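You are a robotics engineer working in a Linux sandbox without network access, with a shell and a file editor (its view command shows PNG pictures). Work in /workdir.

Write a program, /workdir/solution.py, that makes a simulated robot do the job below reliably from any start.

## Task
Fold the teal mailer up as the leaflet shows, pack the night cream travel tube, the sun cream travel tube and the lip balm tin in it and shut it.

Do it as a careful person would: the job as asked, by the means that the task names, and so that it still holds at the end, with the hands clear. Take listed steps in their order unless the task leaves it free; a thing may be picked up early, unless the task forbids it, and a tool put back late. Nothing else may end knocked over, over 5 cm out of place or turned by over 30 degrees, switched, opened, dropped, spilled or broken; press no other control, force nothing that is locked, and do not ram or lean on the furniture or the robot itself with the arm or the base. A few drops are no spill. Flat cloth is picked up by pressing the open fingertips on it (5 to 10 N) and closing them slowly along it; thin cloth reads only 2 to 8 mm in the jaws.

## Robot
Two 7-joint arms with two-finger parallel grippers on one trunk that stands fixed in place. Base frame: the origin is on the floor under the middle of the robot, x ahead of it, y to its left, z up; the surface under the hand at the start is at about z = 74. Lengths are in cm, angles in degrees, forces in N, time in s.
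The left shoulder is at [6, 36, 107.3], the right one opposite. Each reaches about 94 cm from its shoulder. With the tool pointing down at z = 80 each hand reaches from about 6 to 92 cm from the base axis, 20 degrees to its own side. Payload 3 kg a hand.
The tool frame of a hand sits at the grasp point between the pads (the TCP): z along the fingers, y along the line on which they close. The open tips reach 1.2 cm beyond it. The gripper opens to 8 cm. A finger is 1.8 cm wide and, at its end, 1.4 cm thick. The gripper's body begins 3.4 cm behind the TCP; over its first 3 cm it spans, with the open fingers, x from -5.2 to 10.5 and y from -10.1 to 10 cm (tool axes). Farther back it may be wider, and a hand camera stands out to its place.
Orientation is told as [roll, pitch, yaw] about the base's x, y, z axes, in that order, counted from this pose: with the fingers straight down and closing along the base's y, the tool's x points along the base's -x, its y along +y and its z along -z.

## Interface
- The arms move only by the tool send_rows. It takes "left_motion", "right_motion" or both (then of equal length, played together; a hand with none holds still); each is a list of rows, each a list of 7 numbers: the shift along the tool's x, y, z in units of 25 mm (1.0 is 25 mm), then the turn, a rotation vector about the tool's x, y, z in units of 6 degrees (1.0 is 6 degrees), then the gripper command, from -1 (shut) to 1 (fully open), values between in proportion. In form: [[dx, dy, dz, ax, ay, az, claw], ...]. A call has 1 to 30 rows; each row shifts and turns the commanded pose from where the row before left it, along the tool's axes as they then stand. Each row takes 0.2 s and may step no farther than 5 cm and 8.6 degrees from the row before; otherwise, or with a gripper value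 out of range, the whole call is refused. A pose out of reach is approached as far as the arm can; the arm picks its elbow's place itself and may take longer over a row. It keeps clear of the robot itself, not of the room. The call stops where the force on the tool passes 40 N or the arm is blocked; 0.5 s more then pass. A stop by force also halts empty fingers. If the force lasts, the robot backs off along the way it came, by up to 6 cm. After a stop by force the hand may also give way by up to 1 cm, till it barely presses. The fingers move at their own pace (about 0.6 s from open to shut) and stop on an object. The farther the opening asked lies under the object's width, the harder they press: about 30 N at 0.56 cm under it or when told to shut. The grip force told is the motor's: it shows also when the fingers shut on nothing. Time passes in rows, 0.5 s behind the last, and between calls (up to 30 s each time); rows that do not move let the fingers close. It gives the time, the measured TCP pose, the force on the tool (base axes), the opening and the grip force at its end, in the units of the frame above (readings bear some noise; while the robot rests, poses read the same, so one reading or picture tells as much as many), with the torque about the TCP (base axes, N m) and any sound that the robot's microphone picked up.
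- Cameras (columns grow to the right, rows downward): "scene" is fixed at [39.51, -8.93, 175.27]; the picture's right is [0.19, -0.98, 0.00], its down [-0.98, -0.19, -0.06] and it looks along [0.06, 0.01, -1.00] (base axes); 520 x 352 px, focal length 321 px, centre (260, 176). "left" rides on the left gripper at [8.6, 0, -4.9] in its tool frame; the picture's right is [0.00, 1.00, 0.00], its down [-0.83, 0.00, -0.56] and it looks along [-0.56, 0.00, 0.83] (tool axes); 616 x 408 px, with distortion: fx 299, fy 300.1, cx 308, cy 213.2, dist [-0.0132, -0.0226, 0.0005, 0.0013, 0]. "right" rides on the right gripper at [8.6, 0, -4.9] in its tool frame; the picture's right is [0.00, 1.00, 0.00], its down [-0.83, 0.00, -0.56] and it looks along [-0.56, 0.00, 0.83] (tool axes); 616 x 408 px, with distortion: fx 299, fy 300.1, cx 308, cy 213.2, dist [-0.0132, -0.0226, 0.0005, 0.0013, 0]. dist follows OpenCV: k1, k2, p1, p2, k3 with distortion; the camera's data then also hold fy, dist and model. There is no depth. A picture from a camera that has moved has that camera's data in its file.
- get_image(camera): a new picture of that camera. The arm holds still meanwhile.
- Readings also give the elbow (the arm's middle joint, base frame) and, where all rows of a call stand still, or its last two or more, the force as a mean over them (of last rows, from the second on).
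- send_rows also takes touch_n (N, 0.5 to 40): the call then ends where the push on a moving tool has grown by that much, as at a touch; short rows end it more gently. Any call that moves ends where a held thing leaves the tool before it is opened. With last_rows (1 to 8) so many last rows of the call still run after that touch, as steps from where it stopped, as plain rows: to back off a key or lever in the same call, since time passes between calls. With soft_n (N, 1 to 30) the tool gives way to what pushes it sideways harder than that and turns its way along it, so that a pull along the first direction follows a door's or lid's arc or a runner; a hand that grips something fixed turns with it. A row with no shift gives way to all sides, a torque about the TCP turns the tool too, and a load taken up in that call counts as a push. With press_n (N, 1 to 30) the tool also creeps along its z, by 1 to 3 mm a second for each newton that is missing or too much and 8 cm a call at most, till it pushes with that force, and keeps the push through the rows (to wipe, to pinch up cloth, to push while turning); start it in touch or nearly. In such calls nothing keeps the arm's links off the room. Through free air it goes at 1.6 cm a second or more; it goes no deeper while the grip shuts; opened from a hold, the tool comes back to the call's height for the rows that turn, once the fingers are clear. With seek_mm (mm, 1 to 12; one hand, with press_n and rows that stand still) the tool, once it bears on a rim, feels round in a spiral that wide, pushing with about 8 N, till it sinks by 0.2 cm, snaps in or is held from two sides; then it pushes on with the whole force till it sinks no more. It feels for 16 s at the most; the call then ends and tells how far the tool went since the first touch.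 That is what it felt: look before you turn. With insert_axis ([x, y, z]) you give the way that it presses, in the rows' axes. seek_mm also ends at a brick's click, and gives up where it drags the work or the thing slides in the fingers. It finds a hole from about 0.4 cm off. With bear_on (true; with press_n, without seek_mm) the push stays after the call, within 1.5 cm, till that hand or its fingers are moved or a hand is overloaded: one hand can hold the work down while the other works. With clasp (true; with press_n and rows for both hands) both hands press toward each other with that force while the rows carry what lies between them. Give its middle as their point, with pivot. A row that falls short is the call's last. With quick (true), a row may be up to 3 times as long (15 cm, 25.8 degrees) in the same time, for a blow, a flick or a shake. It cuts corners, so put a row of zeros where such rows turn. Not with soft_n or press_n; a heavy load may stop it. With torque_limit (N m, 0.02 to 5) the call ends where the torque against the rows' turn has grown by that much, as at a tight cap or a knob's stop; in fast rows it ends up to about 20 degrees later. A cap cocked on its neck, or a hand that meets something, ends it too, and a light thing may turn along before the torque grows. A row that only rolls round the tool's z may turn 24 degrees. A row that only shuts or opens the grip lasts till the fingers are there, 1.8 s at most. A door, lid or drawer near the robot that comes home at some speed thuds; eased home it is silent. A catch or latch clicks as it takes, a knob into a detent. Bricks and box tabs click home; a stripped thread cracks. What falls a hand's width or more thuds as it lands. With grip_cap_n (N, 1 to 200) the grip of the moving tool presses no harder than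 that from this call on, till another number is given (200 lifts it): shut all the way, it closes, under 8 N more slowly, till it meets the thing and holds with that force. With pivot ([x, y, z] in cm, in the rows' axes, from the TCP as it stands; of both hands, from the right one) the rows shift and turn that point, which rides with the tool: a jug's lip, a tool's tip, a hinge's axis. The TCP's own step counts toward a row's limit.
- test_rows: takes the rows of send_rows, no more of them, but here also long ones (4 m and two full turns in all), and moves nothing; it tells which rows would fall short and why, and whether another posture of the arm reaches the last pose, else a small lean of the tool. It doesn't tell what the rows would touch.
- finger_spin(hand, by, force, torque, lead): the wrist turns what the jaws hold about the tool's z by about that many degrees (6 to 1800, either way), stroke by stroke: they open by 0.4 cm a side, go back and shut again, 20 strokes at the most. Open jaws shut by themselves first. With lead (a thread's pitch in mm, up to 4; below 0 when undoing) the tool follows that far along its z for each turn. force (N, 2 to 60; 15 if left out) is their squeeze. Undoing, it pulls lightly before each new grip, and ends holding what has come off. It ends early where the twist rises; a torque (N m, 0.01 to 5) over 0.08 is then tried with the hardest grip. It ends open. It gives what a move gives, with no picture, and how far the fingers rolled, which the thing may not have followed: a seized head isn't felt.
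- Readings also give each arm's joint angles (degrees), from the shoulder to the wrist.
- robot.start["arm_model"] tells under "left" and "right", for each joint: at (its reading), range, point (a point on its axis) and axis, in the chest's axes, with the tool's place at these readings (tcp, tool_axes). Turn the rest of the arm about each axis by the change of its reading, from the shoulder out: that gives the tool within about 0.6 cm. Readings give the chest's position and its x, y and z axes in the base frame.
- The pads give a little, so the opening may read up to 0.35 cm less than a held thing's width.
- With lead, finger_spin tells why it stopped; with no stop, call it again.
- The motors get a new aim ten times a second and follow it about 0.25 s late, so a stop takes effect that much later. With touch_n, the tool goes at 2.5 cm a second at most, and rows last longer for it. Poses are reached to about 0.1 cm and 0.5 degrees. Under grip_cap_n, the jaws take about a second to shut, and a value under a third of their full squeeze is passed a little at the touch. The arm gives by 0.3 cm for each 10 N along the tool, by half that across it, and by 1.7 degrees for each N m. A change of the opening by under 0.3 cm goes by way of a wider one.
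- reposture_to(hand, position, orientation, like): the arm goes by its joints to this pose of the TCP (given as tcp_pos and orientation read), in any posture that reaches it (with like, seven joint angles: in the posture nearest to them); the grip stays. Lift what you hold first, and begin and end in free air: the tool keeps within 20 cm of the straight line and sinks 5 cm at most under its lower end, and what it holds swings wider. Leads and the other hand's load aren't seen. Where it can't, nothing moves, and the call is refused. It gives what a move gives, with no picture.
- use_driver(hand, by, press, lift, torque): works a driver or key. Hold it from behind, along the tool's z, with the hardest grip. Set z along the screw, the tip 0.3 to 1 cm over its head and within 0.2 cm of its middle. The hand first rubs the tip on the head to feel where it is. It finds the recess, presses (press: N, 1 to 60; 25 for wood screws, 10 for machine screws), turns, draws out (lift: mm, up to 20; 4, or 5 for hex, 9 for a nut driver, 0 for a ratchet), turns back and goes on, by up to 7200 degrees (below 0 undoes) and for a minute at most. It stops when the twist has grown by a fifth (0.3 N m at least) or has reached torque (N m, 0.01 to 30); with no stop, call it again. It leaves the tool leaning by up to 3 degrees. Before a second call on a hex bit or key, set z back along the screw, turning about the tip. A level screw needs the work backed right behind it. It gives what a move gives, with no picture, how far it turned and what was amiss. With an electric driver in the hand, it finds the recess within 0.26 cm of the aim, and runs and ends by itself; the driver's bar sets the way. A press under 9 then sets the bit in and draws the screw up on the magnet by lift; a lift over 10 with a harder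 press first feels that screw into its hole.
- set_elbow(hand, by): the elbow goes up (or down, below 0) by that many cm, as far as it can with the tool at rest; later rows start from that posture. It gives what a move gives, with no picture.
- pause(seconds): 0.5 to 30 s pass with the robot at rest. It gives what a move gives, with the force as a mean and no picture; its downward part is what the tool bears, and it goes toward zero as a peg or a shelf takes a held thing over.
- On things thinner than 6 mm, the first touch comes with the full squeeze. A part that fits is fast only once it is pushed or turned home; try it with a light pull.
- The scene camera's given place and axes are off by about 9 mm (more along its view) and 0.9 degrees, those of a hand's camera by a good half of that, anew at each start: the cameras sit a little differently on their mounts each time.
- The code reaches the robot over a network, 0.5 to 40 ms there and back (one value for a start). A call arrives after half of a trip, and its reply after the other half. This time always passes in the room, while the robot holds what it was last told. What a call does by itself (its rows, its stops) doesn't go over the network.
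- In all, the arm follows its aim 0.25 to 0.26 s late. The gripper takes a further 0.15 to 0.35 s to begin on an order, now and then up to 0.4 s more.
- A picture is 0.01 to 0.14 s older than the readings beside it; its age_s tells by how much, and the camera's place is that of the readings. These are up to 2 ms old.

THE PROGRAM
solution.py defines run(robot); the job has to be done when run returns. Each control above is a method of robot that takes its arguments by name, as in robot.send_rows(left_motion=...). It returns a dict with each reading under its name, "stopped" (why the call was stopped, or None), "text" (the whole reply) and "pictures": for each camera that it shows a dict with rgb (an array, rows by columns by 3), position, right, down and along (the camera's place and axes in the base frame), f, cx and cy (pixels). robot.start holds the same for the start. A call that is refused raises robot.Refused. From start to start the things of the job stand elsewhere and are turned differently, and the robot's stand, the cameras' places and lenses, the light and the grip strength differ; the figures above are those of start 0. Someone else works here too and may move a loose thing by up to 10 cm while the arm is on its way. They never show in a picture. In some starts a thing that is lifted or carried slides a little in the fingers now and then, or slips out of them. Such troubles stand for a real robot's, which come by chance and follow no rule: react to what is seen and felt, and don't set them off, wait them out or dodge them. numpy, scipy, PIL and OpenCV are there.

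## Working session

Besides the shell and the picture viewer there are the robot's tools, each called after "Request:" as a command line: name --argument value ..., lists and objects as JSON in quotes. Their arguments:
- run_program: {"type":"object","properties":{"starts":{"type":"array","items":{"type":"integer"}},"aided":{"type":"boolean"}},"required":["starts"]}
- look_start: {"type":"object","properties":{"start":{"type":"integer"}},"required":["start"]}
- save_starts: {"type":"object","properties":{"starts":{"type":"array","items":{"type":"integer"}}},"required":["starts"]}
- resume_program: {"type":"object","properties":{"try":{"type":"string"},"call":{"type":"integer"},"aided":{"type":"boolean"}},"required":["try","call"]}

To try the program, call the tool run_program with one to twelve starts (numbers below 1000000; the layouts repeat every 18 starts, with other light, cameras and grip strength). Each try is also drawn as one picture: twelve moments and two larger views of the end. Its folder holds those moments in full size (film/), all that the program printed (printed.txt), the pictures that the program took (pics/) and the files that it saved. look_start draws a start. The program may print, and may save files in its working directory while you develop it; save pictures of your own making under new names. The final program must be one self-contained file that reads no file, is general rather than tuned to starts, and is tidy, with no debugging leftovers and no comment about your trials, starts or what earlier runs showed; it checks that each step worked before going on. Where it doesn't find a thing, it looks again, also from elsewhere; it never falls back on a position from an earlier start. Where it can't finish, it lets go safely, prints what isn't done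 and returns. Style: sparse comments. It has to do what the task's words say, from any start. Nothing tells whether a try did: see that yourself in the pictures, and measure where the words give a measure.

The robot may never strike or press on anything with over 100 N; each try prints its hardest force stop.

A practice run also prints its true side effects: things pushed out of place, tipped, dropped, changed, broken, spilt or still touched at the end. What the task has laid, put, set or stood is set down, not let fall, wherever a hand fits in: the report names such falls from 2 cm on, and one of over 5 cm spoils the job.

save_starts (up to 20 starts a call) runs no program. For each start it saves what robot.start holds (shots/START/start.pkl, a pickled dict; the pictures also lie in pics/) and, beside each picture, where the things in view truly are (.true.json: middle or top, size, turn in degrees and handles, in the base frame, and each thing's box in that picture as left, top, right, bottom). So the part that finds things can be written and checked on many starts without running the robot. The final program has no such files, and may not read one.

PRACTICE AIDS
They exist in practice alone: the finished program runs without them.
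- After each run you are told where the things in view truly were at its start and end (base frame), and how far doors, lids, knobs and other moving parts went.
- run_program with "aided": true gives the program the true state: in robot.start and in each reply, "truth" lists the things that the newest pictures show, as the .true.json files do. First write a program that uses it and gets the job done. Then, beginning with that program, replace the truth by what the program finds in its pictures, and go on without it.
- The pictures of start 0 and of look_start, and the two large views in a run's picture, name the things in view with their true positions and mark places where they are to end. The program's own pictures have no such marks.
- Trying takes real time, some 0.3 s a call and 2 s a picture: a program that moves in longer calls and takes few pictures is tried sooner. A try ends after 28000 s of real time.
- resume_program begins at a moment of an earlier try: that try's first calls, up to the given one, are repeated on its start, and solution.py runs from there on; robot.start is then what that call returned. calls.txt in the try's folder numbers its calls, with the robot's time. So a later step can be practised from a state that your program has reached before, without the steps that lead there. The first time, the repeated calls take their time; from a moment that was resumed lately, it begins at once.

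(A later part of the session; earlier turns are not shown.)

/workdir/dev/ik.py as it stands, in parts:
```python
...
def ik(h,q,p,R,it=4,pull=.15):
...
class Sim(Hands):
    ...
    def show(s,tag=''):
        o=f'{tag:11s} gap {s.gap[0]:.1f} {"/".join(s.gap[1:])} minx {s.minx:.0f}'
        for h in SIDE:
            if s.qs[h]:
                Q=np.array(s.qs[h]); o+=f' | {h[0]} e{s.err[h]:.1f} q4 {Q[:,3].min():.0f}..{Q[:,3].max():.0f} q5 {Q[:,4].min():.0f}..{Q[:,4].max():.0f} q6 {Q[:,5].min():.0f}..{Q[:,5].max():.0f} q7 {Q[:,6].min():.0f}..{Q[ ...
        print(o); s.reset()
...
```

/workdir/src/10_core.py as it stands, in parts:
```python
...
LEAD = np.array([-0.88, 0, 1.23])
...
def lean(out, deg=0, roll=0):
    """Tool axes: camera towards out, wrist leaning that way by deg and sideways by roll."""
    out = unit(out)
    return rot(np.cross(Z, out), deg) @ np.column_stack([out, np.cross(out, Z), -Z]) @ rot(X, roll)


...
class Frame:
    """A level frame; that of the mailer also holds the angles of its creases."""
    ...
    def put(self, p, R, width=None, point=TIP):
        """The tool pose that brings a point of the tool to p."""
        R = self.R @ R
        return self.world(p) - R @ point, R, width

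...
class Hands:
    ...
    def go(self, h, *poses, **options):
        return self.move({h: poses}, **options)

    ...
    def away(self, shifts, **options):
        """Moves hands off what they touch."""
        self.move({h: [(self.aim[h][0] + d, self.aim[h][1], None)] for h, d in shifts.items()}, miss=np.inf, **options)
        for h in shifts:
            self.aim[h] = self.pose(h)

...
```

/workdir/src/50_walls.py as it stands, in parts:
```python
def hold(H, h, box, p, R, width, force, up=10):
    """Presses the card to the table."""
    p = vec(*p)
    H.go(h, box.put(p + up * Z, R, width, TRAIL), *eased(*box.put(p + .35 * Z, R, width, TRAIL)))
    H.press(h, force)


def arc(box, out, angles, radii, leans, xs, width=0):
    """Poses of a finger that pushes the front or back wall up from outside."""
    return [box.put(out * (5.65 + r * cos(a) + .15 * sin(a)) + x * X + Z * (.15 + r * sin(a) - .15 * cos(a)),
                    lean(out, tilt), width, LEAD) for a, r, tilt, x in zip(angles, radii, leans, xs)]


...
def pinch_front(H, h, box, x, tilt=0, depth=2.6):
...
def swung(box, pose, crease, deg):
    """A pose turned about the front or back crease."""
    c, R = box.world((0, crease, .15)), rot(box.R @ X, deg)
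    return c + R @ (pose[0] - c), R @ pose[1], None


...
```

```bash
cd /workdir && cat src/90_job.py
```

```text
def ears(s):
    return [('back ear', s), ('front ear', s)]


def side(s):
    return [('outer', s), ('top', s), ('inner', s)]


class Job:
    # Poses for a round of pictures: x, y to the hand's side, height, heading of the camera, lean.
    ROUND = ((44, 21, 34, 180, 0), (55, 25, 30, 90, 0), (58, 21, 30, 0, 0), (55, 22, 19, 90, -22), (52, 30, 17, 90, 20))

    def __init__(self, robot):
        self.H = Hands(robot)
        self.fixes = {h: np.zeros(7) for h in SIDE}
        self.box, self.table, self.z = None, None, 74.0
        self.guesses, self.creases = [], []
        self.items, self.packed = {}, set()
        self.left_to_do = ['folding the mailer', *(f'packing the {name}' for name in SLOTS), 'shutting the lid']

    def snap(self, h):
        return View(h, self.H.call('get_image', camera=h)['pictures'][h], self.H.width(h), self.fixes[h])

    def pictures(self, x, y, z, swing, tilt, middle=0):
        """Takes a picture with each hand, from poses that mirror each other."""
        poses = {h: (vec(x, middle + y * s, self.z + z), lean(level(s * swing), tilt)) for h, s in SIDE.items()}
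        self.H.move({h: [(*pose, None), (*pose, 8)] for h, pose in poses.items()}, miss=np.inf)
        if swing == 90 and not tilt:
            for h, pose in poses.items():
                self.H.straighten(h, *pose)
        return [self.snap(h) for h in SIDE]

    def survey(self):
        """Finds the blank, and by it the errors of the hand cameras; then the table and the items."""
        views = self.pictures(*self.ROUND[0])
        for pose in self.ROUND[1:3] + (None,):
            box = locate(views, search(views, Frame((60, 0, self.z), 0), 27, range(-180, 180, 10), 3))
            if box.misfit < .1:
                break
            if pose is None:
                raise GiveUp('the blank was not found')
            views += self.pictures(*pose)
        for pose in self.ROUND[len(views) // 2:]:
            views += self.pictures(*pose, np.clip(box.world(MIDDLE)[1], -8, 8))
        box = refine(views, box, fixes=[*self.fixes.values()], widths=(12, 8, 5, 3, 2, 1.2, .8, .8), height=1)
        self.items = {name: item for name in SLOTS if (item := find_item(views, name, box.origin[2]))}
        self.z = self.feel_table(box, Table(views, box, self.items.values()))
        self.box = refine(views, box.moved((self.z - box.origin[2]) * Z), fixes=[*self.fixes.values()], widths=(3, 2, 1.2, .8, .8))
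        self.items = {name: item for name in SLOTS if (item := find_item(views, name, self.z))}
        self.table = Table(views, self.box, self.items.values())
        self.home = Frame((max(54, self.table.edge.origin[0] + 9), 0, self.z), -90)
        log('survey z %.2f vision %.2f edge' % (self.z, box.origin[2]), self.table.edge.origin[0], self.table.edge.yaw, self.box.fit)  #DBG
        report(self, 'survey')  #DBG

    def feel_table(self, box, table):
        taken = np.vstack([*spots(box, BORDERS), *spots(box, FACES), *(spine(*named) for named in self.items.items())])
        places = [vec(x, y, table.z) for x in range(46, 68, 2) for y in range(18, 50, 2)]
        p = max(places, key=lambda p: min(apart(p, taken) - 3, table.room(p, standing=True)[0], 7) - abs(p[1] - 30) / 50)
        self.H.go('left', (p + 14 * Z, lean(Y), 0), *eased(p + 2.3 * Z, lean(Y), 0), may_stop=True)
        self.H.stay('left', 13, press_n=5, may_stop=True)
        z, force = self.H.point('left')[2], self.H.force('left')[2]
        self.H.away({'left': 16 * Z})
        return z if force > 2.5 and abs(z - table.z) < .8 else table.z

    def expect(self, *outcomes, also=()):
        """Notes what the next action should do to the creases, the likeliest outcome first."""
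        self.guesses = [self.box.bent(angles) for angles in (*outcomes, {})]
        self.creases = list(dict.fromkeys([*outcomes[0], *also]))

    def look(self):
        """Finds the mailer and the angles of the creases that were worked on."""
        guesses, self.guesses = self.guesses or [self.box], []
        x, y, _ = guesses[0].world((0, 3, 0))
        views = self.pictures(np.clip(x - 6, 46, 62), 26, 30, 90, 0, np.clip(y, -10, 10))
        for pose in (self.ROUND[0], self.ROUND[2], None):
            self.box = best_fit(views, guesses, self.creases)
            report(self, 'look')  #DBG
            if self.box.misfit < .06:
                return
            if pose:
                views += self.pictures(*pose)
                guesses += [search(views, self.box, 21, range(-180, 180, 12), 3)]
        raise GiveUp('the mailer does not look as it should')

    def draw_back(self):
        """Lets go and takes both hands out of the box."""
        H = self.H
        for h in sorted(SIDE, key=lambda h: h == H.bearing):
            H.aim[h] = H.pose(h)
            if H.aim[h][0][2] < self.z + 25:
                try:
                    H.away({h: .3 * Z})
                    H.stay(h, 3, min(H.width(h) + 2, 8))
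                    H.away({h: -8 * H.aim[h][1][:, 2]}, step=1)
                    H.away({h: max(self.z + 24 - H.aim[h][0][2], 1) * Z}, step=2)
                except Trouble as trouble:
                    print(f'The {h} hand is hindered: {trouble}')

    def until(self, what, done, act, tries=4):
        """Acts and looks until the check holds."""
        for _ in range(tries):
            if done():
                return
            log('==', what, 't=%.0f' % self.H.read['time_s'])  #DBG
            try:
                act()
                self.look()
            except Trouble as trouble:
                print(f'Trouble with {what}: {trouble}')
                log('!! trouble', str(trouble)[:150]); st(self.H, 'trouble', self.box)  #DBG
                self.draw_back()
                self.look()
        if not done():
            raise GiveUp(f'{what} did not succeed')

    def is_at(self, goal, reach, turn):
        miss = abs(goal.local(self.box.origin))
        return bool((miss[:2] < reach).all() and abs(wrap(self.box.yaw - goal.yaw)) < turn)

    def locked(self, s):
        return self.box.angle(('outer', s)) > 78 and sum(map(self.box.angle, side(s))) > 235

    def bring(self, goal, reach=(2.5, 2), turn=5):
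        def act():
            self.guesses = [Frame(goal.origin, goal.yaw, self.box.angles), self.box]
            drag(self.H, self.box, goal, not self.locked(1))

        self.until('moving the mailer', lambda: self.is_at(goal, reach, turn), act)

    def find(self, name, views=()):
        """Looks for an item in these pictures, then from all round."""
        item = find_item(views, name, self.z)
        for pose in ((55, 25, 30, 90, 0), (44, 36, 32, 180, 0), (64, 36, 30, 0, 0), (44, 16, 34, 180, 0), (55, 44, 32, 90, -12)):
            if item is None:
                self.draw_back()
                item = find_item(self.pictures(*pose), name, self.z)
        if item is None:
            raise GiveUp(f'the {name} was not found')
        self.items[name] = item
        report_item(self, name)  #DBG
        return item

    def others(self, name):
        return np.vstack([99 * Y, *(spine(other, item) for other, item in self.items.items() if other not in {name, *self.packed})])

    def pick(self, name):
        """Grips an item after a last look from above; gives the hand and where the item lies in the tool frame."""
        H, item = self.H, self.items.get(name) or self.find(name)
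        for _ in range(4):
            h = 'left' if item.origin[1] > 0 else 'right'
            p, R = grip_pose(h, name, item, self.others(name))
            H.go(h, *[(p + 13 * Z, R, 7)] * 2)
            before, item = item, self.find(name, [self.snap(h)])
            if norm(item.origin - before.origin) < 2.5 and norm(H.aim[h][0] - p) < 14:
                break
        p, R = grip_pose(h, name, item, self.others(name))
        H.go(h, (p + 3 * Z, R, 7))
        if not H.go(h, (p, R, 7), step=.5, touch_n=6):
            raise Trouble(f'a finger came down on the {name}')
        H.stay(h, 5, 0)
        held(self, h, name, 'gripped')  #DBG
        self.check_grip(h, name)
        return h, R.T @ (item.origin - H.pose(h)[0]) * (1, 0, 1)

    def check_grip(self, h, name):
        if abs(self.H.width(h) - ITEMS[name][2]) > .7:
            raise Trouble(f'the {name} is not in the fingers')

    def park(self, name, sweep):
        H = self.H
        h, inside = self.pick(name)
        item, others = self.items[name], self.others(name)
        place, R = parking_place(name, item, others, sweep, self.table), lean(-X)
        up = (1 if apart(np.linspace(item.origin, place.origin, 20), others) > 10 else 3.2) * Z
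        p = place.origin - R @ inside
        H.go(h, (H.aim[h][0] + up, H.aim[h][1], 0), (p + up, R, 0), (p + .1 * Z, R, 0), step=2)
        held(self, h, name, 'parked')  #DBG
        self.check_grip(h, name)
        H.stay(h, 3, 7)
        H.go(h, *[(p + 13 * Z, R, 7)] * 2)
        self.find(name, [self.snap(h)])

    def clear_items(self, goal):
        for name in SLOTS:
            if name not in self.items:
                self.find(name)
        sweep = np.linspace(self.box.world(MIDDLE), goal.world(MIDDLE), 8)
        for name in sorted(SLOTS, key=lambda name: -abs(self.items[name].origin[1])):
            self.until(f'clearing the {name} away', lambda: abs(self.items[name].origin[1]) > 35.5 and apart(self.items[name].origin, sweep) > 31.5,
                       lambda: self.park(name, sweep), 4)

    def push_to(self, goal):
        def stroke():
            to, places = plan_push(self.box, goal, self.table)
            log('   push to', to.origin, to.yaw, places)  #DBG
            self.guesses = [between(self.box, to, t).bent(self.box.angles) for t in (1, .5, 0)]
            push_blank(self.H, self.box, to, places)

        self.until('pushing the blank to the table edge', lambda: self.is_at(goal, (2.5, .6), 4), stroke, 16)

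    def fold_walls(self):
        edge = self.table.edge
        at_front, at_back = Frame(edge.world((8.6, 0, 0)), edge.yaw - 90), Frame(edge.world((17.5, 0, 0)), edge.yaw + 140)
        at_back = at_back.moved(np.interp(edge.origin[0], [30, 46], [8, 2]) * Y)

        def front():
            self.push_to(at_front)
            self.expect({'front': 70})
            fold_front(self.H, self.box)

        def back():
            self.bring(at_back, (1.2, 1.2), 3)
            self.expect({'back': 63}, also=['front', 'lid'])
            fold_back(self.H, self.box)

        self.clear_items(at_front)
        self.until('the front wall', lambda: self.box.angle('front') > 55, front)
        self.until('the back wall', lambda: self.box.angle('back') > 48, back)

    def fold_ears(self, h):
        s = -SIDE[h]

        def act():
            self.bring(self.home)
            self.expect(dict.fromkeys(ears(s), 74), also=['front', 'back'])
            hold_front(self.H, OTHER[h], self.box, -5 * s)
            for name, way in zip(ears(s), (back_ear_way, front_ear_way)):
                if self.box.angle(name) < 55:
                    self.H.go(h, *way(self.box, s), step=1.5)
                    st(self.H, name[0], self.box, [h])  #DBG
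            self.H.away({h: self.box.R @ vec(10 * s, 0, 8)})
            release_front(self.H, OTHER[h], self.box, True)

        self.until(f'the {h} ears', lambda: min(map(self.box.angle, ears(s))) > 55, act)

    def fold_sides(self):
        H = self.H

        def rolled(s):
            self.expect(dict.fromkeys(['front', 'back', *ears(s), *side(s)], 89), dict(zip(side(s), (50, 40, 40))), also=ears(-s))

        def loosen():
            self.bring(self.home)
            self.expect({('outer', 1): 45}, also=['front', 'back'])
            hold_front(H, 'left', self.box, -5)
            lift_side(H, 'right', self.box)
            H.go('right', *raise_way(self.box, 1, (75, 60, 45, 38)), across(self.box, 1, 21, -1.5, 12, 20, 0, 1.4))
            release_front(H, 'left', self.box, True)

        def first():
            self.until('loosening the right side', lambda: self.box.angle(('outer', 1)) > 32, loosen)
            self.bring(self.home)
            rolled(1)
            hold_front(H, 'right', self.box, 0, tilt=0)
            brace(H, self.box)
            release_front(H, 'right', self.box, False)
            raise_side(H, 'right', self.box)
            roll_side(H, 'right', self.box)
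            H.away({'left': 1.5 * Z})
            H.away({'left': self.box.R @ vec(-8, 0, 6)})

        def second():
            self.bring(self.home)
            rolled(-1)
            hold_front(H, 'right', self.box, 5)
            (raise_side if self.box.angle(('outer', -1)) > 32 else lift_side)(H, 'left', self.box)
            roll_side(H, 'left', self.box)
            release_front(H, 'right', self.box, False)

        self.until('the right side wall', lambda: self.locked(1), first)
        self.until('the left side wall', lambda: self.locked(-1), second)

    def inspect(self, name):
        """Looks into the box, notes whether the item is in it and gives the places that are taken."""
        h = 'left' if SLOTS[name][0] < 0 else 'right'
        self.H.go(h, *[self.box.put((SLOTS[name][0] / 2, -1.5, z), lean(-Y, 3)) for z in (14, 12)], (*self.box.put((0, -1.5, 12), lean(-Y, 3))[:2], 8))
        view = self.snap(h)
        areas = {other: covered(view, self.box, other) for other in SLOTS}
        known = sum(AREAS[other] for other in self.packed - {name} if ITEMS[other][1] is ITEMS[name][1])
        log('   inspect', name, len(areas[name]) / 9, known)  #DBG
        if len(areas[name]) / 9 > known + .45 * AREAS[name]:
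            self.packed.add(name)
        return h, np.unique(np.vstack([*areas.values()]), axis=0)

    def put_in(self, name, x, y):
        H, box, R = self.H, self.box, lean(-Y, 3)
        h, inside = self.pick(name)
        source, gripped = H.aim[h], seat(self.snap(h), name)
        outside, floor = -SIDE[h] * 20, 2.63 - inside[2]

        def pose(x, y, z):
            return box.put((x, y, z), R, 0, inside)

        def height():
            return box.local(H.point(h, inside))[2]

        def firm():
            self.check_grip(h, name)
            now = seat(self.snap(h), name)
            held(self, h, name, 'seat %d %d' % (gripped, now))  #DBG
            return abs(now - gripped) < 12

        low = 1.2 if apart(np.linspace(self.items[name].origin, box.world((outside, -2, 0)), 20), self.others(name)) > 10 else 3.2
        H.go(h, (source[0] + low * Z, source[1], 0), pose(outside * 1.15, -2, low), step=2)
        self.check_grip(h, name)
        H.go(h, pose(outside, -2, 7.3), pose(x, min(y, -1), 7.3), pose(x, y - .2, 6.6), step=2)
        for shift in (0, .5, -.5):
            if not firm():
                break
            H.go(h, pose(x, y + shift, 6.6))
            H.go(h, pose(x, y + shift, floor), step=.5, touch_n=6)
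            held(self, h, name, 'in')  #DBG
            self.check_grip(h, name)
            if height() < floor + 1.1:
                H.stay(h, 3, H.width(h) + .9)
                H.go(h, box.put((x, min(y - .5, -1), 10), R))
                return h
            H.away({h: (6.6 - height()) * Z})
        H.go(h, pose(x, min(y, -1), 8.5), pose(outside, -2, 8.5), (source[0] + 3.5 * Z, source[1], 0), step=2)
        H.go(h, (*source, 0), step=.5, touch_n=4)
        raise Trouble(f'the {name} was put back, as it did not go in cleanly')

    def pack(self, name):
        def act():
            self.bring(self.home)
            self.creases = ['lid']
            h, taken = self.inspect(name)
            if name not in self.packed:
                self.H.go(h, self.box.put((-26 * SIDE[h], -3, 22), lean(-Y)))
                used = self.put_in(name, *free_slot(name, taken))
                if used != h:
                    self.H.go(used, self.box.put((-26 * SIDE[used], -3, 22), lean(-Y)))
                self.inspect(name)

        self.until(f'packing the {name}', lambda: name in self.packed, act, 5)

    def fold_wing(self, h):
        wing = 'wing', -SIDE[h]

        def act():
            self.bring(self.home)
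            self.expect({wing: 96}, also=['lid'])
            hold_front(self.H, OTHER[h], self.box, .5 * SIDE[h], 6, 2.7)
            fold_wing(self.H, h, self.box)
            self.H.go(h, self.box.put((-26 * SIDE[h], -4, 29), lean(-SIDE[h] * X)))
            release_front(self.H, OTHER[h], self.box, False)

        self.until(f'the {h} wing', lambda: self.box.angle(wing) > 86, act)

    def shut(self):
        def act():
            self.bring(self.home, (2.5, 1.2), 4)
            self.expect({'lid': 90, 'tuck': 90}, {'lid': 47, 'tuck': 45}, {'lid': 20, 'tuck': 40})
            upright = self.box.angle('lid') < 36
            if upright:
                fold_tuck(self.H, self.box)
            shut_lid(self.H, self.box.moved(self.box.R @ Y * .3 * upright), upright)

        self.until('the lid', lambda: self.box.angle('lid') > 84, act, 4)

    def work(self):
        self.survey()
        self.fold_walls()
        for h in SIDE:
            self.fold_ears(h)
        self.fold_sides()
        self.left_to_do.pop(0)
        for name in SLOTS:
            self.pack(name)
            self.left_to_do.pop(0)
        for h in SIDE:
            self.fold_wing(h)
        self.shut()


def run(robot):
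    job = Job(robot)
    try:
        job.work()
        print('The mailer is folded, packed and shut.')
        log('DONE t=%.0f' % job.H.read['time_s'])  #DBG
    except (GiveUp, Trouble) as reason:
        log('GIVE UP', reason)  #DBG
        job.draw_back()
        print(f'Stopped: {reason}. Not done: {", ".join(job.left_to_do)}.')
```

```bash
cd /workdir && cat dev/aid.py dev/common.py dev/ik.py dev/clear.py dev/b dev/L; cat /tmp/t5.py
```

```text
# ---- development aids
np.set_printoptions(precision=2, suppress=True, linewidth=200)
N0 = 0; Hands.n = 0
LOG = open('log.txt', 'w')
def log(*a): print(*a, file=LOG, flush=True)
SHORT = {'front wall':'F','back wall':'B','lid':'L','tuck flap':'T','left front ear':'lfe','right front ear':'rfe','left back ear':'lbe','right back ear':'rbe',
 'left outer wall':'lo','left wall top':'lt','left inner wall':'li','right outer wall':'ro','right wall top':'rt','right inner wall':'ri','left lid wing':'lw','right lid wing':'rw'}
def things(H):
    t = H.read.get('truth') or []
    if isinstance(t, dict): t = t.get('things', t)
    return {x['name']: x for x in t}
def true_box(H):
    m = things(H)['teal mailer']; return Frame([*m['centre'][:2], 74.0], m['yaw'])
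def st(H, tag='', M=None, show=('left', 'right'), pt=TIP):
    t = things(H); out = f"[{getattr(H,'n',N0)}] {tag}"
    M = M or Frame([0, 0, 74], 0)
    for h in show:
        out += f" {h[0]}:{np.round(M.local(H.point(h, pt)),1)} f{np.round(H.force(h)@M.R,1)} w{H.width(h):.1f}"
    if 'teal mailer' in t: m = t['teal mailer']; out += f" M{m['centre']},{m['yaw']:.1f},{m['tilt']:.0f}"
    out += ' ' + ' '.join(f"{v}={t['teal mailer '+k]['now']:.0f}" for k, v in SHORT.items() if 'teal mailer '+k in t and abs(t['teal mailer '+k]['now']) > 1.5)
    log(out)
ARM={'left': {'at': [6.18, -19.6, 7.76, 139.62, 3.01, 59.86, 12.01], 'point': [[6.0, 36.0, 0.0], [6.0, 36.0, 0.0], [-4.54, 37.14, 29.77], [3.0, 35.21, 32.51], [39.43, 27.03, 20.35], [39.43, 27.03, 20.35], [48.04, 25.2, 9.65]], 'axis': [[0.0, 0.0, -1.0], [0.1077, 0.9942, 0.0], [0.3336, -0.0361, -0.942], [0.2331, 0.9714, 0.0453], [-0.8459, 0.1796, 0.5023], [0.2076, 0.9782, -0.0001], [0.0002, 0.0, 1.0]]}, 'right': {'at': [7.69, -3.58, 4.97, 124.08, 0.36, 59.49, 12.44], 'point': [[6.0, -36.0, 0.0], [6.0, -36.0, 0.0], [4.04, -36.26, 31.54], [12.08, -34.46, 32.05], [48.46, -26.36, 19.66], [48.46, -26.36, 19.66], [57.05, -24.46, 8.96]], 'axis': [[0.0, 0.0, 1.0], [-0.1338, 0.991, 0.0], [-0.0619, -0.0084, 0.9981], [-0.219, 0.9757, -0.0054], [0.8412, 0.186, -0.5078], [-0.2159, 0.9764, 0.0], [-0.0001, 0.0, -1.0]]}}
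def spheres(H,h):
    m=ARM[h]; q=np.array(H.read[h+'_joint angles'])-m['at']; R=np.eye(3); t=np.zeros(3); P=[];A=[]
    for a,p,d in zip(np.array(m['axis']),np.array(m['point']),q):
        P.append(R@p+t+[0,0,107.3]); A.append(R@a); T=rot(a,d); R,t=R@T,t+R@(p-T@p)
    w=P[5]; inn=-SIDE[h]*A[5]; back=unit(P[3]-w); p,Rt=H.pose(h); up=-Rt[:,2]; f=p+10*up
    S=[('l5',w+7.2*inn,5.8),('l6',w-1*inn,5.2),('l6',f+10.7*up+1*up,4.8),('l6',f+14.5*up,4.5),('l7',f+4*up,4.6),('elb',P[3],7.5)]
    S+=[('fin',w+9*inn+k*back,3) for k in(6,10,14)]+[('fore',w+k*back+(3 if k<20 else 0)*inn,5.5) for k in(18,24,30)]
    S+=[('body',p+Rt@[0,y,z],2.6) for y in(-7.8,-4,0,4,7.8) for z in(-5.8,-8)]+[('blk',p+Rt@[-3.6,0,-6.5],2),('cam',p+Rt@[8.7,0,-5.6],2.3),('cam',p+Rt@[5,0,-9],1.5)]
    S+=[('fing',p+Rt@[0,s*(H.width(h)/2+.7),z],.9) for s in(1,-1) for z in(.4,-1,-2.5)]
    return S
def gap(H):
    return min((norm(a[1]-b[1])-a[2]-b[2],a[0],b[0]) for a in spheres(H,'left') for b in spheres(H,'right'))
_call = Hands.call
def call(self, name, **args):
    r = _call(self, name, **args); self.n = getattr(self, 'n', N0) + 1
    ex = [l[:300] for l in r['text'].split('\n') if name != 'get_image' and not l.startswith(('left_', 'right_', 'time_s', 'chest', 'taken', 'stops so')) and 'joints allow' not in l and l.strip()]
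    g=gap(self)
    if g[0]<2 and name!='get_image': ex.append('ARMS gap %.1f %s %s'%g)
    if any('reach' in e or 'ARMS' in e for e in ex): ex.append('q '+' '.join(str(np.round(self.read[h+'_joint angles']).astype(int).tolist()).replace(' ','') for h in SIDE))
    if ex: log(f'  ({self.n})', ' | '.join(ex))
    return r
Hands.call = call
TN={'lip balm tin':'lip balm tin','sun cream tube':'sun cream travel tube','night cream tube':'night cream travel tube'}
def tname(n):
    if isinstance(n,str): return {'front':'front wall','back':'back wall','lid':'lid','tuck':'tuck flap'}[n]
    return ('right ' if n[1]>0 else 'left ')+{'outer':'outer wall','top':'wall top','inner':'inner wall','wing':'lid wing'}.get(n[0],n[0])
def report(J,tag):
    b=J.box; t=things(J.H); out=f"[{J.H.n}] {tag} {b.origin[:2].round(1)} {b.yaw:.1f} fit{b.fit:.2f} mis{getattr(b,'misfit',0):.3f}"
    if 'teal mailer' in t:
        m=t['teal mailer']; out+=f" err{(b.origin-m['centre'])[:2].round(1)} {wrap(b.yaw-m['yaw']):.1f}"+(f" TILT{m['tilt']}" if m['tilt']>1 else '')
    for n in J.creases: out+=f" {SHORT[tname(n)]}={b.angle(n):.0f}/{t.get('teal mailer '+tname(n),{}).get('now',np.nan):.0f}"
    log(out)
    import pickle; J.looks=getattr(J,'looks',[])+[dict(n=J.H.n,origin=b.origin,yaw=b.yaw,angles=b.angles,creases=J.creases,truth=t)]
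    pickle.dump(dict(fixes=J.fixes,looks=J.looks,z=J.z,items={n:(i.origin,i.yaw) for n,i in J.items.items()},packed=J.packed,edge=J.table.edge.origin),open('state.pkl','wb'))
def report_item(J,name):
    i=J.items[name]; t=things(J.H).get(TN[name]); out=f"[{J.H.n}] {name[:5]} at {i.origin[:2].round(1)} {i.yaw:.0f} like{i.likeness:.2f}"
    if t: out+=f" err{i.local([*t['centre'][:2],0])[:2].round(1)}"+(f" {wrap(i.yaw-t['yaw']+90):.0f}" if 'tube' in name else '')
    log(out)
def held(J,h,name,tag):
    H=J.H
    t=things(H).get(TN[name]); p,R=H.pose(h); out=f"[{H.n}] {name[:5]} {tag} w{H.width(h):.2f} fz{H.force(h)[2]:.1f}"
    if t: out+=f" inhand{(R.T@(t['centre']-p)).round(1)} tilt{t['tilt']:.0f}"+(f" box{J.box.local(t['centre']).round(1)}" if tag in('in','left') else '')
    log(out)
exec(open('/workdir/dev/clear.py').read())
import pickle
AM=pickle.load(open('/workdir/shots/0/start.pkl','rb'))['arm_model']
def _m(h):
    m=AM[h]
    if 'joints' in m: J=m['joints']; d={k:np.array([j[k] for j in J],float) for k in('at','range','point','axis')}
    else: d={k:np.array(m[k],float) for k in('at','range','point','axis')}
    d['tcp']=np.array(m['tcp'],float); d['R']=np.array(m['tool_axes'],float).T; return d
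M={h:_m(h) for h in SIDE}; CH=vec(0,0,107.3)
def fk(h,q):
    m=M[h]; R=np.eye(3); t=np.zeros(3); P=[];A=[]
    for a,p,d in zip(m['axis'],m['point'],q-m['at']):
        P.append(R@p+t+CH); A.append(R@unit(a)); T=rot(a,d); R,t=R@T,t+R@(p-T@p)
    return R@m['tcp']+t+CH,R@m['R'],np.array(P),np.array(A)
PLAIN=vec(18,-8,-4,132,0,56,-76)
def ik(h,q,p,R,it=4,pull=.15):
    lo,hi=M[h]['range'].T
    for k in range(it):
        pp,RR,P,A=fk(h,q); J=np.vstack([np.cross(A,pp-P).T*np.pi/180,A.T*.3]); e=np.r_[p-pp,.3*rotvec(R@RR.T)]
        free=np.ones(7,bool)
        for _ in range(3):
            Jf=J*free; Ji=Jf.T@np.linalg.inv(Jf@Jf.T+1e-4*np.eye(6)); g=np.zeros(7); g[2]=-q[2]*pull*(k<it-2)
            dq=Ji@e+(np.eye(7)-Ji@Jf)@g*free; bad=((q+dq<lo)&(dq<0))|((q+dq>hi)&(dq>0))
            if not (bad&free).any(): break
            free&=~bad
        q=np.clip(q+dq*min(1,25/max(abs(dq).max(),1e-9)),lo,hi)
    pp,RR,_,_=fk(h,q); return q,norm(p-pp)+.1*norm(rotvec(R@RR.T))
def balls(h,q,w):
    p,Rt,P,A=fk(h,q); wr=P[5]; inn=-SIDE[h]*A[5]; back=unit(P[3]-wr); up=-Rt[:,2]; f=p+10*up
    S=[('l5',wr+7.2*inn,5.8),('l6',wr-1*inn,5.2),('l6',f+11.7*up,4.8),('l6',f+14.5*up,4.5),('l7',f+4*up,4.6),('elb',P[3],7.5)]
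    S+=[('fin',wr+9*inn+k*back,3) for k in(6,10,14)]+[('fore',wr+k*back+(3 if k<20 else 0)*inn,5.5) for k in(18,24,30)]
    S+=[('body',p+Rt@[0,y,z],2.6) for y in(-7.8,-4,0,4,7.8) for z in(-5.8,-8)]+[('blk',p+Rt@[-3.6,0,-6.5],2),('cam',p+Rt@[8.7,0,-5.6],2.3),('cam',p+Rt@[5,0,-9],1.5)]
    return S
class Sim(Hands):
    def __init__(s,x=50,y=0):
        s.q={}; s.aim={}; s.grip={h:8 for h in SIDE}; s.bearing=None; s.reset()
        for h,sg in SIDE.items():
            q=PLAIN.copy(); s.aim[h]=(vec(x,y+26*sg,104),lean(level(90*sg)))
            for _ in range(8): q,e=ik(h,q,*s.aim[h])
            s.q[h]=q
    def reset(s): s.gap=(99,); s.err={h:0 for h in SIDE}; s.qs={h:[] for h in SIDE}; s.minx=99
    def pose(s,h): return s.aim[h]
    def width(s,h): return s.grip[h]
    def force(s,h): return np.zeros(3)
    def press(s,*a,**k): pass
    def move(s,ways,step=3.,turn=7.,**o):
        S=s.plan(ways,max(step,2),7)
        for rows in zip(*S.values()):
            for h,(p,R,w) in zip(S,rows):
                s.q[h],e=ik(h,s.q[h],p,R); s.err[h]=max(s.err[h],e); s.qs[h].append(s.q[h]); s.aim[h]=(p,R); s.grip[h]=w
            L,Rr=(balls(h,s.q[h],0) for h in SIDE)
            D=np.linalg.norm(np.array([a[1] for a in L])[:,None]-np.array([b[1] for b in Rr]),axis=2)-np.array([a[2] for a in L])[:,None]-np.array([b[2] for b in Rr])
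            i,j=np.unravel_index(D.argmin(),D.shape); s.gap=min(s.gap,(round(D.min(),1),L[i][0],Rr[j][0]))
            s.minx=min(s.minx,*[b[1][0]-b[2] for b in L+Rr if abs(b[1][1])<22 and b[1][2]<115])
        return True
    def show(s,tag=''):
        o=f'{tag:11s} gap {s.gap[0]:.1f} {"/".join(s.gap[1:])} minx {s.minx:.0f}'
        for h in SIDE:
            if s.qs[h]:
                Q=np.array(s.qs[h]); o+=f' | {h[0]} e{s.err[h]:.1f} q4 {Q[:,3].min():.0f}..{Q[:,3].max():.0f} q5 {Q[:,4].min():.0f}..{Q[:,4].max():.0f} q6 {Q[:,5].min():.0f}..{Q[:,5].max():.0f} q7 {Q[:,6].min():.0f}..{Q[:,6].max():.0f}'
        print(o); s.reset()
def st(H,tag='',*a): H.show(tag)
def log(*a): pass
import glob
for f in sorted(glob.glob('/workdir/src/*.py')): exec(open(f).read())
np.set_printoptions(precision=1, suppress=True, linewidth=200)
def _box(x0,x1,y0,y1,z0,z1,d=.3):
    g=np.stack(np.meshgrid(*[np.linspace(a,b,int(abs(b-a)/d)+2) for a,b in((x0,x1),(y0,y1),(z0,z1))]),-1).reshape(-1,3)
    return g[np.isclose(g,[x0,y0,z0]).any(1)|np.isclose(g,[x1,y1,z1]).any(1)]
def hand_parts(w):
    P={'body':_box(-3.2,3.2,-10.2,10.2,-10,-3.4),'blk':_box(-5.2,-3.2,-1.75,1.75,-9,-4.3),'cam':_box(7,10.5,-2,2,-8,-3.9),'wrist':_box(-4.5,4.5,-4.5,4.5,-20,-10,.6)}
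    for s in(1,-1):
        f=_box(-.9,.9,0,1,-3.4,1.23,.15); f[:,1]=s*(w/2+f[:,1]*np.interp(f[:,2],[-3.4,-.8,1.23],[2.6,1.5,1.4])); P['f%+d'%s]=f
    return P
def clear(pose,angles,limit=1.2):
    p,R,w=pose; out=[]; pl=folded(angles)
    for hn,pts in hand_parts(w).items():
        W=pts@R.T+p
        if W[:,2].min()<limit: out.append((W[:,2].min(),hn,'table'))
        for n,(Rr,t) in pl.items():
            q=(W-t)@Rr; poly=np.array(PANELS[n][3],np.float32); m=(abs(q[:,2]-.15)<limit+.15)&(q[:,:2]>poly.min(0)-limit).all(1)&(q[:,:2]<poly.max(0)+limit).all(1)
            if not m.any(): continue
            q=q[m]; d=np.array([cv2.pointPolygonTest(poly,(float(a),float(b)),True) for a,b in q[:,:2]])
            e=np.hypot(np.maximum(-d,0),np.maximum(abs(q[:,2]-.15)-.15,0)); ins=(d>0)&(e<.08)
            v=-d[ins].max() if ins.any() else e.min()
            if v<limit: out.append((v,hn,n))
    return ' '.join(f"{h}/{n if isinstance(n,str) else n[0]+'%+d'%n[1]}:{v:.1f}" for v,h,n in sorted(out,key=lambda o:o[0]))
BOX=Frame([0,0,0],0)
#!/bin/bash
cd /workdir; cat src/*.py dev/aid.py dev/common.py ${1:-dev/t.py} > solution.py; python3 -m py_compile solution.py
#!/bin/bash
# dev/L RUN START [grep pattern] [width]
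for d in /workdir/runs/$1_start${2:-*}/; do echo "## $(basename $d) $(tail -1 $d/calls.txt)"; cat $d/log.txt | sed 's/np.float64//g; s/array//g; s/the force on the tool passed its limit/FORCE/; s/ (the readings are from after the stop); the commanded pose is now the measured one//; s/hand out of reach, approached as far as the arm can: row[0-9, ]*/SHORT/; s/ (1 is at the shoulder)//; s/  */ /g; s/\[ /[/g; s/ \]/]/g' | sed -E "${Q:+s, [lr]([fb]e|[oti])=[0-9]+( |$),\2,g; s, [lr]([fb]e|[oti])=[0-9]+( |$),\2,g}" | grep -E "${3:-.}" | cut -c1-${4:-240}; grep -A12 Traceback $d/printed.txt | tail -6; done
exec(open('/workdir/dev/ik.py').read())
import sys
def st(*a): pass
def fb(H,box,near,end=22):
    tilt, depth = 33 - 18 * near, 2.3 + 1.1 * near
    H.go('right', *[box.put((4.5, y, z), lean(Y, t), 0, LEAD) for y, z, t in ((28.3, 7, 10), (28.3, -depth, .6 * tilt), (25.9 + .3 * near, -depth, tilt))])
    hold(H,'left',box,(14.8,-1.5,.3),lean(X,33),3.5,14,up=14)
    a = np.arange(-4, 137, 8.)
    H.go('right',*arc(box, Y, a, np.interp(a, [0, 25, 85, 120], [20.2 + .3 * near, 20, 19.5, 18]),np.interp(a, [0, 15, 45, 85, 136], [tilt, tilt, 30, 27, end]), np.interp(a, [50, 115], [4.5, 1])))
for e in eval(sys.argv[1]):
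  for yaw in (90,105,120):
    for y in (-10,-3,4):
        x=e-1.5+25.9*sin(yaw)-3.1*cos(yaw)
        H=Sim(min(max(x-8,46),62),y); fb(H,Frame((x,y,74),yaw),np.interp(e,[30.5,35.5],[1,0])); H.show(f'{e} {yaw} y{y}')
```

```bash
cd /workdir
cat > /tmp/t6.py <<'E'
exec(open('/workdir/dev/ik.py').read())
import sys
def st(*a): pass
def fb(H,box,F=70,tilt=33):
    pinch_front(H,'left',box,-2,0,2.6)
    flat=H.aim['left']
    H.go('left',*[swung(box,flat,-5.65,a) for a in (12,24,37)])
    H.show('  tip')
    H.go('right', *[box.put((3, y, z), lean(Y, t), 0, LEAD) for y, z, t in ((28.5, 12, 20), (28.5, 1.5, tilt), (25.9, 1.5, tilt))])
    H.go('left',swung(box,flat,-5.65,16)); H.away({'left':10*Z})
    hold(H,'left',box,(-14.8,-1.5,.3),lean(-X,33),3.5,14,up=14)
    H.show('  under')
    a = np.arange(8, 137, 8.)
    H.go('right',*arc(box, Y, a, np.interp(a, [0, 25, 85, 120], [20.2, 20, 19.5, 17]),np.interp(a, [0, 45, 85, 136], [tilt, 40, 45, 30]), 3+0*a))
    H.show('  arc')
for x,y,yaw in eval(sys.argv[1]):
    print(x,y,yaw)
    H=Sim(min(max(x-3,46),62),y); fb(H,Frame((x,y,74),yaw))
E
python3 /tmp/t6.py "[(43,0,-90),(49,0,-90),(54.5,0,-90),(54.5,0,-110),(54.5,0,-130),(46,0,-120)]"
```

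```text
43 0 -90
  tip       gap 17.4 l6/l5 minx 2 | l e0.0 q4 143..153 q5 -30..2 q6 -14..53 q7 -73..6
  under     gap 12.3 body/fin minx 2 | l e0.0 q4 145..159 q5 -35..98 q6 -11..32 q7 -156..0 | r e7.4 q4 25..142 q5 -15..4 q6 55..100 q7 -156..-81
  arc       gap 1.7 l5/body minx 23 | r e18.4 q4 10..50 q5 -14..11 q6 90..142 q7 -153..-141
49 0 -90
  tip       gap 17.7 l6/l5 minx 7 | l e0.0 q4 135..149 q5 -26..2 q6 -16..53 q7 -73..-4
  under     gap 13.0 body/fin minx 7 | l e0.0 q4 137..150 q5 -28..86 q6 -11..34 q7 -148..-9 | r e15.9 q4 28..142 q5 -1..7 q6 55..99 q7 -158..-81
  arc       gap 4.3 l5/body minx 37 | r e14.0 q4 28..118 q5 1..33 q6 65..118 q7 -159..-151
54.5 0 -90
  tip       gap 17.4 l6/l5 minx 12 | l e0.0 q4 126..141 q5 -23..0 q6 -16..52 q7 -75..-11
  under     gap 10.0 l6/fin minx 12 | l e0.0 q4 129..142 q5 -25..75 q6 -10..35 q7 -140..-16 | r e17.7 q4 44..132 q5 0..10 q6 55..89 q7 -161..-83
  arc       gap 4.5 l5/body minx 39 | r e15.4 q4 37..107 q5 -5..14 q6 69..118 q7 -160..-146
54.5 0 -110
  tip       gap 20.0 l6/l5 minx 17 | l e1.9 q4 127..146 q5 -10..0 q6 -24..52 q7 -77..-48
  under     gap 16.6 body/fin minx 17 | l e0.0 q4 116..143 q5 -22..49 q6 -24..50 q7 -136..-50 | r e14.0 q4 29..132 q5 1..9 q6 55..97 q7 -148..-83
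  arc       gap 4.7 l5/body minx 42 | r e12.2 q4 29..112 q5 6..23 q6 62..110 q7 -147..-138
54.5 0 -130
  tip       gap 21.7 l5/l5 minx 24 | l e2.2 q4 126..145 q5 -14..0 q6 -27..52 q7 -97..-79
  under     gap 20.3 body/fin minx 24 | l e0.0 q4 97..142 q5 -12..32 q6 -26..65 q7 -138..-87 | r e0.0 q4 43..133 q5 2..20 q6 54..86 q7 -141..-84
  arc       gap 4.6 l5/body minx 41 | r e0.0 q4 58..117 q5 21..35 q6 53..87 q7 -141..-131
46 0 -120
  tip       gap 21.1 l6/l5 minx 12 | l e3.7 q4 140..158 q5 -10..1 q6 -23..52 q7 -77..-56
  under     gap 19.4 body/fin minx 12 | l e2.0 q4 124..155 q5 -21..50 q6 -23..54 q7 -145..-58 | r e0.0 q4 64..142 q5 1..19 q6 53..79 q7 -147..-82
  arc       gap 4.3 l5/body minx 34 | r e0.0 q4 73..129 q5 19..35 q6 51..85 q7 -147..-137
```

```bash
cd /workdir && Q=1 dev/L 053 '*' '==|!!|GIVE|DONE|survey|stopped|SHORT|look' 170 | head -150
```

```text
## 053_start0 115 193.9 s get_image
survey z 74.01 vision 74.17 edge 30.625 0.0 0.9768928220255654
[18] survey [52.9 2.1] -128.2 fit0.98 mis0.000 err[-0. 0.1] -0.2
== clearing the sun cream tube away t=27
[30] look [52.9 2.1] -128.3 fit1.00 mis0.005 err[-0. 0.1] -0.3
== clearing the night cream tube away t=49
[42] look [52.9 2.1] -128.3 fit1.00 mis0.005 err[-0. 0.1] -0.3
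== the front wall t=68
== pushing the blank to the table edge t=68
[59] look [39.2 -0.3] -92.6 fit0.99 mis0.003 err[-0. 0.1] 0.4
 (62) right SHORT(row 6: the arm would meet the other arm; short by 0.5 cm and 1.0 degrees) | ARMS gap 0.5 l5 blk
!! trouble a pose was out of reach
[73] look [39.2 -0.3] -92.6 fit1.00 mis0.003 err[0. 0.2] 0.4 F=1/nan
== the front wall t=120
 (76) right SHORT(row 7: the arm would meet the other arm; short by 2.6 cm and 6.0 degrees) | ARMS gap 0.5 l5 blk
!! trouble a pose was out of reach
[87] look [39.3 -0.4] -92.6 fit0.99 mis0.003 err[-0. 0.1] 0.4 F=0/nan
== the front wall t=144
 (90) right SHORT(row 7: the arm would meet the other arm; short by 2.4 cm and 6.0 degrees) | ARMS gap 0.6 l5 blk
!! trouble a pose was out of reach
[101] look [39.4 -0.4] -92.6 fit1.00 mis0.003 err[-0. 0.2] 0.4 F=-0/nan
== the front wall t=169
 (104) right SHORT(row 7: the arm would meet the other arm; short by 1.6 cm and 4.0 degrees) | ARMS gap 0.4 l5 blk
!! trouble a pose was out of reach
[115] look [39.4 -0.4] -92.7 fit1.00 mis0.003 err[0. 0.2] 0.3 F=0/nan
GIVE UP the front wall did not succeed
## 053_start2 283 646.5 s get_image
survey z 74.01 vision 74.07 edge 40.375 0.0 0.971830985915493
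[18] survey [56.7 -0.3] -131.1 fit0.97 mis0.000 err[0. -0.] -0.1
== clearing the night cream tube away t=28
[30] look [56.8 -0.3] -131.2 fit1.00 mis0.008 err[0.1 0.] -0.2
== clearing the sun cream tube away t=48
[42] look [56.8 -0.3] -131.2 fit1.00 mis0.008 err[0.1 -0.] -0.2
== the front wall t=66
== pushing the blank to the table edge t=66
[57] look [48.9 0.] -89.8 fit1.00 mis0.003 err[-0. 0.] 0.2
[66] look [49.1 -0.1] -89.6 fit1.00 mis0.003 err[0. 0.] 0.4 F=68/67
== the back wall t=117
== moving the mailer t=117
[77] look [58. 4.1] 140.3 fit0.98 mis0.003 err[-0. 0.1] 0.3 F=68/67
 (82) right SHORT(row 3: the arm would meet the other arm; short by 1.1 cm and 3.0 degrees) | ARMS gap 0.8 l5 l5
[88] look [58.1 4.1] 140.8 fit0.85 mis0.025 err[0.1 0.] -0.2 B=50/nan F=69/67 L=7/1
== the left ears t=176
== moving the mailer t=176
[99] look [54. -0.1] -90.1 fit0.98 mis0.021 err[0.1 -0.] -0.1 B=49/nan F=67/nan L=2/nan
 (105) left SHORT(row 12: the arm would meet the other arm; short by 1.0 cm and 2.0 degrees) | ARMS gap 0.3 body body
!! trouble a pose was out of reach
[116] look [54.4 -0.4] -88.4 fit0.99 mis0.034 err[0. 0.] -0.4 lbe=74/67 lfe=-1/-0 F=67/nan B=48/nan
== the left ears t=242
[129] look [54.3 -0.5] -88.4 fit0.99 mis0.032 err[0.1 -0.] -0.4 lbe=72/67 lfe=76/74 F=68/nan B=47/nan
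== the right ears t=273
[147] look [54.2 -0.4] -88.4 fit0.98 mis0.039 err[0.1 0.] -0.4 rbe=89/80 rfe=77/78 F=68/nan B=44/nan
== the right side wall t=323
== loosening the right side t=323
[164] look [54.1 -0.3] -88.4 fit0.98 mis0.036 err[0. 0.1] -0.4 ro=39/37 F=68/nan B=46/nan
[194] look [54.6 -0.3] -89.1 fit0.97 mis0.023 err[0. -0.] -0.1 F=68/nan B=53/nan rbe=89/80 rfe=78/79 ro=50/50 rt=48/39 ri=48/62 lbe=72/67 lfe=76/74
== the right side wall t=425
 (212) stopped in row 12 (right hand): FORCE at 45 N
!! trouble stopped in row 12 (right hand): FORCE at 45 N (the readings are from after the stop); the commanded pose is now the m
[223] look [55. -0.3] -89.7 fit0.91 mis0.019 err[0.2 -0.] 0.3 F=67/nan B=54/nan rbe=89/80 rfe=81/78 ro=43/44 rt=104/39 ri=48/62 lbe=72/66 lfe=76/73
== the right side wall t=499
 (241) stopped in row 12 (right hand): FORCE at 49 N
!! trouble stopped in row 12 (right hand): FORCE at 49 N (the readings are from after the stop); the commanded pose is now the m
[253] look [55.1 -0.4] -90.8 fit0.95 mis0.017 err[0.1 -0.1] 0.2 F=67/nan B=54/nan rbe=90/80 rfe=81/75 ro=41/41 rt=73/39 ri=50/62 lbe=74/63 lfe=76/71
== the right side wall t=572
 (271) stopped in row 11 (right hand): FORCE at 46 N
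!! trouble stopped in row 11 (right hand): FORCE at 46 N (the readings are from after the stop); the commanded pose is now the m
[283] look [55.2 -0.5] -92.0 fit0.93 mis0.016 err[0.2 -0.1] -0.0 F=67/nan B=54/nan rbe=89/80 rfe=81/75 ro=41/41 rt=69/39 ri=49/62 lbe=72/60 lfe=75/69
GIVE UP the right side wall did not succeed
## 053_start3 279 582.3 s get_image
survey z 73.98 vision 74.10 edge 35.625 0.0 0.9888154550076258
[18] survey [56.1 -6.1] -8.2 fit0.99 mis0.000 err[0.1 0.1] -0.2
== clearing the night cream tube away t=27
[30] look [56.1 -6.1] -8.2 fit1.00 mis0.003 err[0.1 0.1] -0.2
== clearing the sun cream tube away t=47
[42] look [56.1 -6.1] -8.2 fit1.00 mis0.003 err[0.1 0.1] -0.2
== the front wall t=67
== pushing the blank to the table edge t=67
 (49) stopped in row 3 (left hand): FORCE at 40 N
[53] look [54.2 -5.4] -27.3 fit1.00 mis0.002 err[0.1 0.1] -0.3
== pushing the blank to the table edge t=85
[71] look [45.8 -0.2] -86.6 fit1.00 mis0.003 err[0.1 0.1] 0.4
== pushing the blank to the table edge t=116
[80] look [44.2 -0.3] -86.3 fit1.00 mis0.003 err[0.1 -0.] -0.3
[89] look [44.4 -0.4] -86.3 fit1.00 mis0.003 err[0.1 0.] -0.3 F=68/nan
== the back wall t=157
== moving the mailer t=157
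[100] look [53.4 6.1] 140.3 fit0.87 mis0.007 err[0.1 0.1] 0.3 F=70/68
[111] look [53.4 6.1] 140.4 fit0.73 mis0.017 err[-0. -0.] -0.6 B=59/nan F=70/68 L=-3/1
== the left ears t=211
== moving the mailer t=211
[122] look [54.2 -0.2] -89.9 fit0.99 mis0.010 err[0.1 0.] 0.1 B=49/nan F=68/nan L=1/nan
[139] look [54.2 -0.4] -90.1 fit0.98 mis0.013 err[0.1 0.] -0.1 lbe=87/80 lfe=77/75 F=69/nan B=43/nan
== the right ears t=285
[156] look [54.1 -0.3] -90.3 fit0.99 mis0.012 err[0.1 0.] -0.3 rbe=78/81 rfe=76/75 F=69/nan B=43/nan
== the right side wall t=336
== loosening the right side t=336
[174] look [54.2 -0.1] -90.1 fit0.98 mis0.009 err[0.2 0.1] -0.1 ro=35/30 F=69/nan B=47/nan
[203] look [54.6 0.1] -90.0 fit0.95 mis0.011 err[0.2 0.1] 0.0 F=68/nan B=54/nan rbe=88/81 rfe=89/75 ro=79/50 rt=106/38 ri=90/62 lbe=87/80 lfe=78/75
== the left side wall t=431
[226] look [54.7 -0.5] -89.3 fit0.94 mis0.009 err[0.2 0.1] 0.7 F=68/nan B=53/nan lbe=87/80 lfe=79/75 lo=3/nan lt=2/5 li=1/-2 rbe=88/81 rfe=89/75
== the left side wall t=485
[249] look [55.1 -0.9] -88.9 fit0.93 mis0.011 err[0.2 0.1] 0.1 F=69/nan B=53/nan lbe=85/80 lfe=79/75 lo=4/nan lt=1/5 li=0/-1 rbe=88/81 rfe=89/75
== the left side wall t=528
 (250) stopped in row 13 (right hand): FORCE at 40 N
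!! trouble stopped in row 13 (right hand): FORCE at 40 N (the readings are from after the stop); the commanded pose is now the m
[257] look [55.1 -1.] -88.9 fit0.93 mis0.009 err[0.1 -0.] 0.1 F=68/nan B=52/nan lbe=85/80 lfe=80/75 lo=5/nan lt=-0/5 li=-1/-1 rbe=89/81 rfe=89/75
== the left side wall t=541
 (268) stopped in row 12 (left hand): FORCE at 59 N | ARMS gap 1.3 l5 l5
!! trouble stopped in row 12 (left hand): FORCE at 59 N (the readings are from after the stop); the commanded pose is now the me
[279] look [56. -1.2] -87.5 fit0.75 mis0.032 err[0.2 0.] 0.5 F=69/nan B=51/nan lbe=89/80 lfe=80/76 lo=44/48 lt=16/25 li=32/20 rbe=89/nan rfe=88/75
GIVE UP the left side wall did not succeed
## 053_start5 346 725.4 s get_image
survey z 74.01 vision 74.04 edge 45.375 0.0 0.9810924369747899
[18] survey [70.3 3.3] 89.5 fit0.98 mis0.000 err[-0.1 0.1] 0.5
== clearing the night cream tube away t=28
[30] look [70.3 3.3] 89.6 fit0.99 mis0.002 err[-0.1 0.1] 0.6
== clearing the sun cream tube away t=47
[42] look [70.3 3.3] 89.5 fit1.00 mis0.002 err[-0.1 0.1] 0.5
== clearing the lip balm tin away t=66
[54] look [70.3 3.3] 89.6 fit1.00 mis0.002 err[-0.1 0.1] 0.6
== the front wall t=86
== pushing the blank to the table edge t=86
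[70] look [68.4 -1.] 29.2 fit1.00 mis0.008 err[-0.1 0.] 0.2
== pushing the blank to the table edge t=114
[87] look [57.4 -1.2] -30.7 fit0.99 mis0.002 err[-0.1 0.] 0.3
== pushing the blank to the table edge t=142
[103] look [55. 0.1] -90.9 fit1.00 mis0.002 err[-0.1 0.1] 0.1
== pushing the blank to the table edge t=170
[113] look [53.8 0.] -90.0 fit0.99 mis0.003 err[-0.1 0.] 0.0
[123] look [54.1 -0.] -89.9 fit0.99 mis0.002 err[-0.1 0.1] 0.1 F=67/66
== the back wall t=215
== moving the mailer t=215
 (131) right SHORT(row 2: the arm is stretched; short by 1.7 cm and 0.0 degrees)
[134] look [62.8 2.1] 140.0 fit0.98 mis0.003 err[-0.1 0.1] -0.0 F=67/66
[144] look [62.8 2.2] 140.4 fit0.86 mis0.013 err[-0.1 0.1] 0.4 B=55/nan F=67/66 L=1/1
== the left ears t=265
== moving the mailer t=265
[155] look [54.3 0.6] -89.9 fit0.99 mis0.017 err[-0.1 0.] 0.1 B=48/nan F=66/nan L=1/nan
[172] look [54.1 0.5] -89.9 fit0.99 mis0.021 err[-0.1 0.] 0.1 lbe=80/78 lfe=79/80 F=67/nan B=44/nan
== the right ears t=343
 (178) right SHORT(row 13: the arm would meet the other arm; short by 0.6 cm and 0.0 degrees) | ARMS gap -0.3 body body
!! trouble a pose was out of reach
[190] look [54.5 0.8] -91.2 fit0.99 mis0.028 err[-0.1 0.1] -0.2 rbe=74/72 rfe=-1/-0 F=67/nan B=46/nan
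== the right ears t=387
 (198) stopped in row 4 (left hand): FORCE at 40 N
!! trouble stopped in row 4 (left hand): FORCE at 40 N (the readings are from after the stop); the commanded pose is now the mea
[210] look [54.2 1.] -92.7 fit0.99 mis0.014 err[-0.1 0.1] 0.3 rbe=75/72 rfe=75/74 F=67/nan B=47/nan
== the right side wall t=428
== loosening the right side t=428
```

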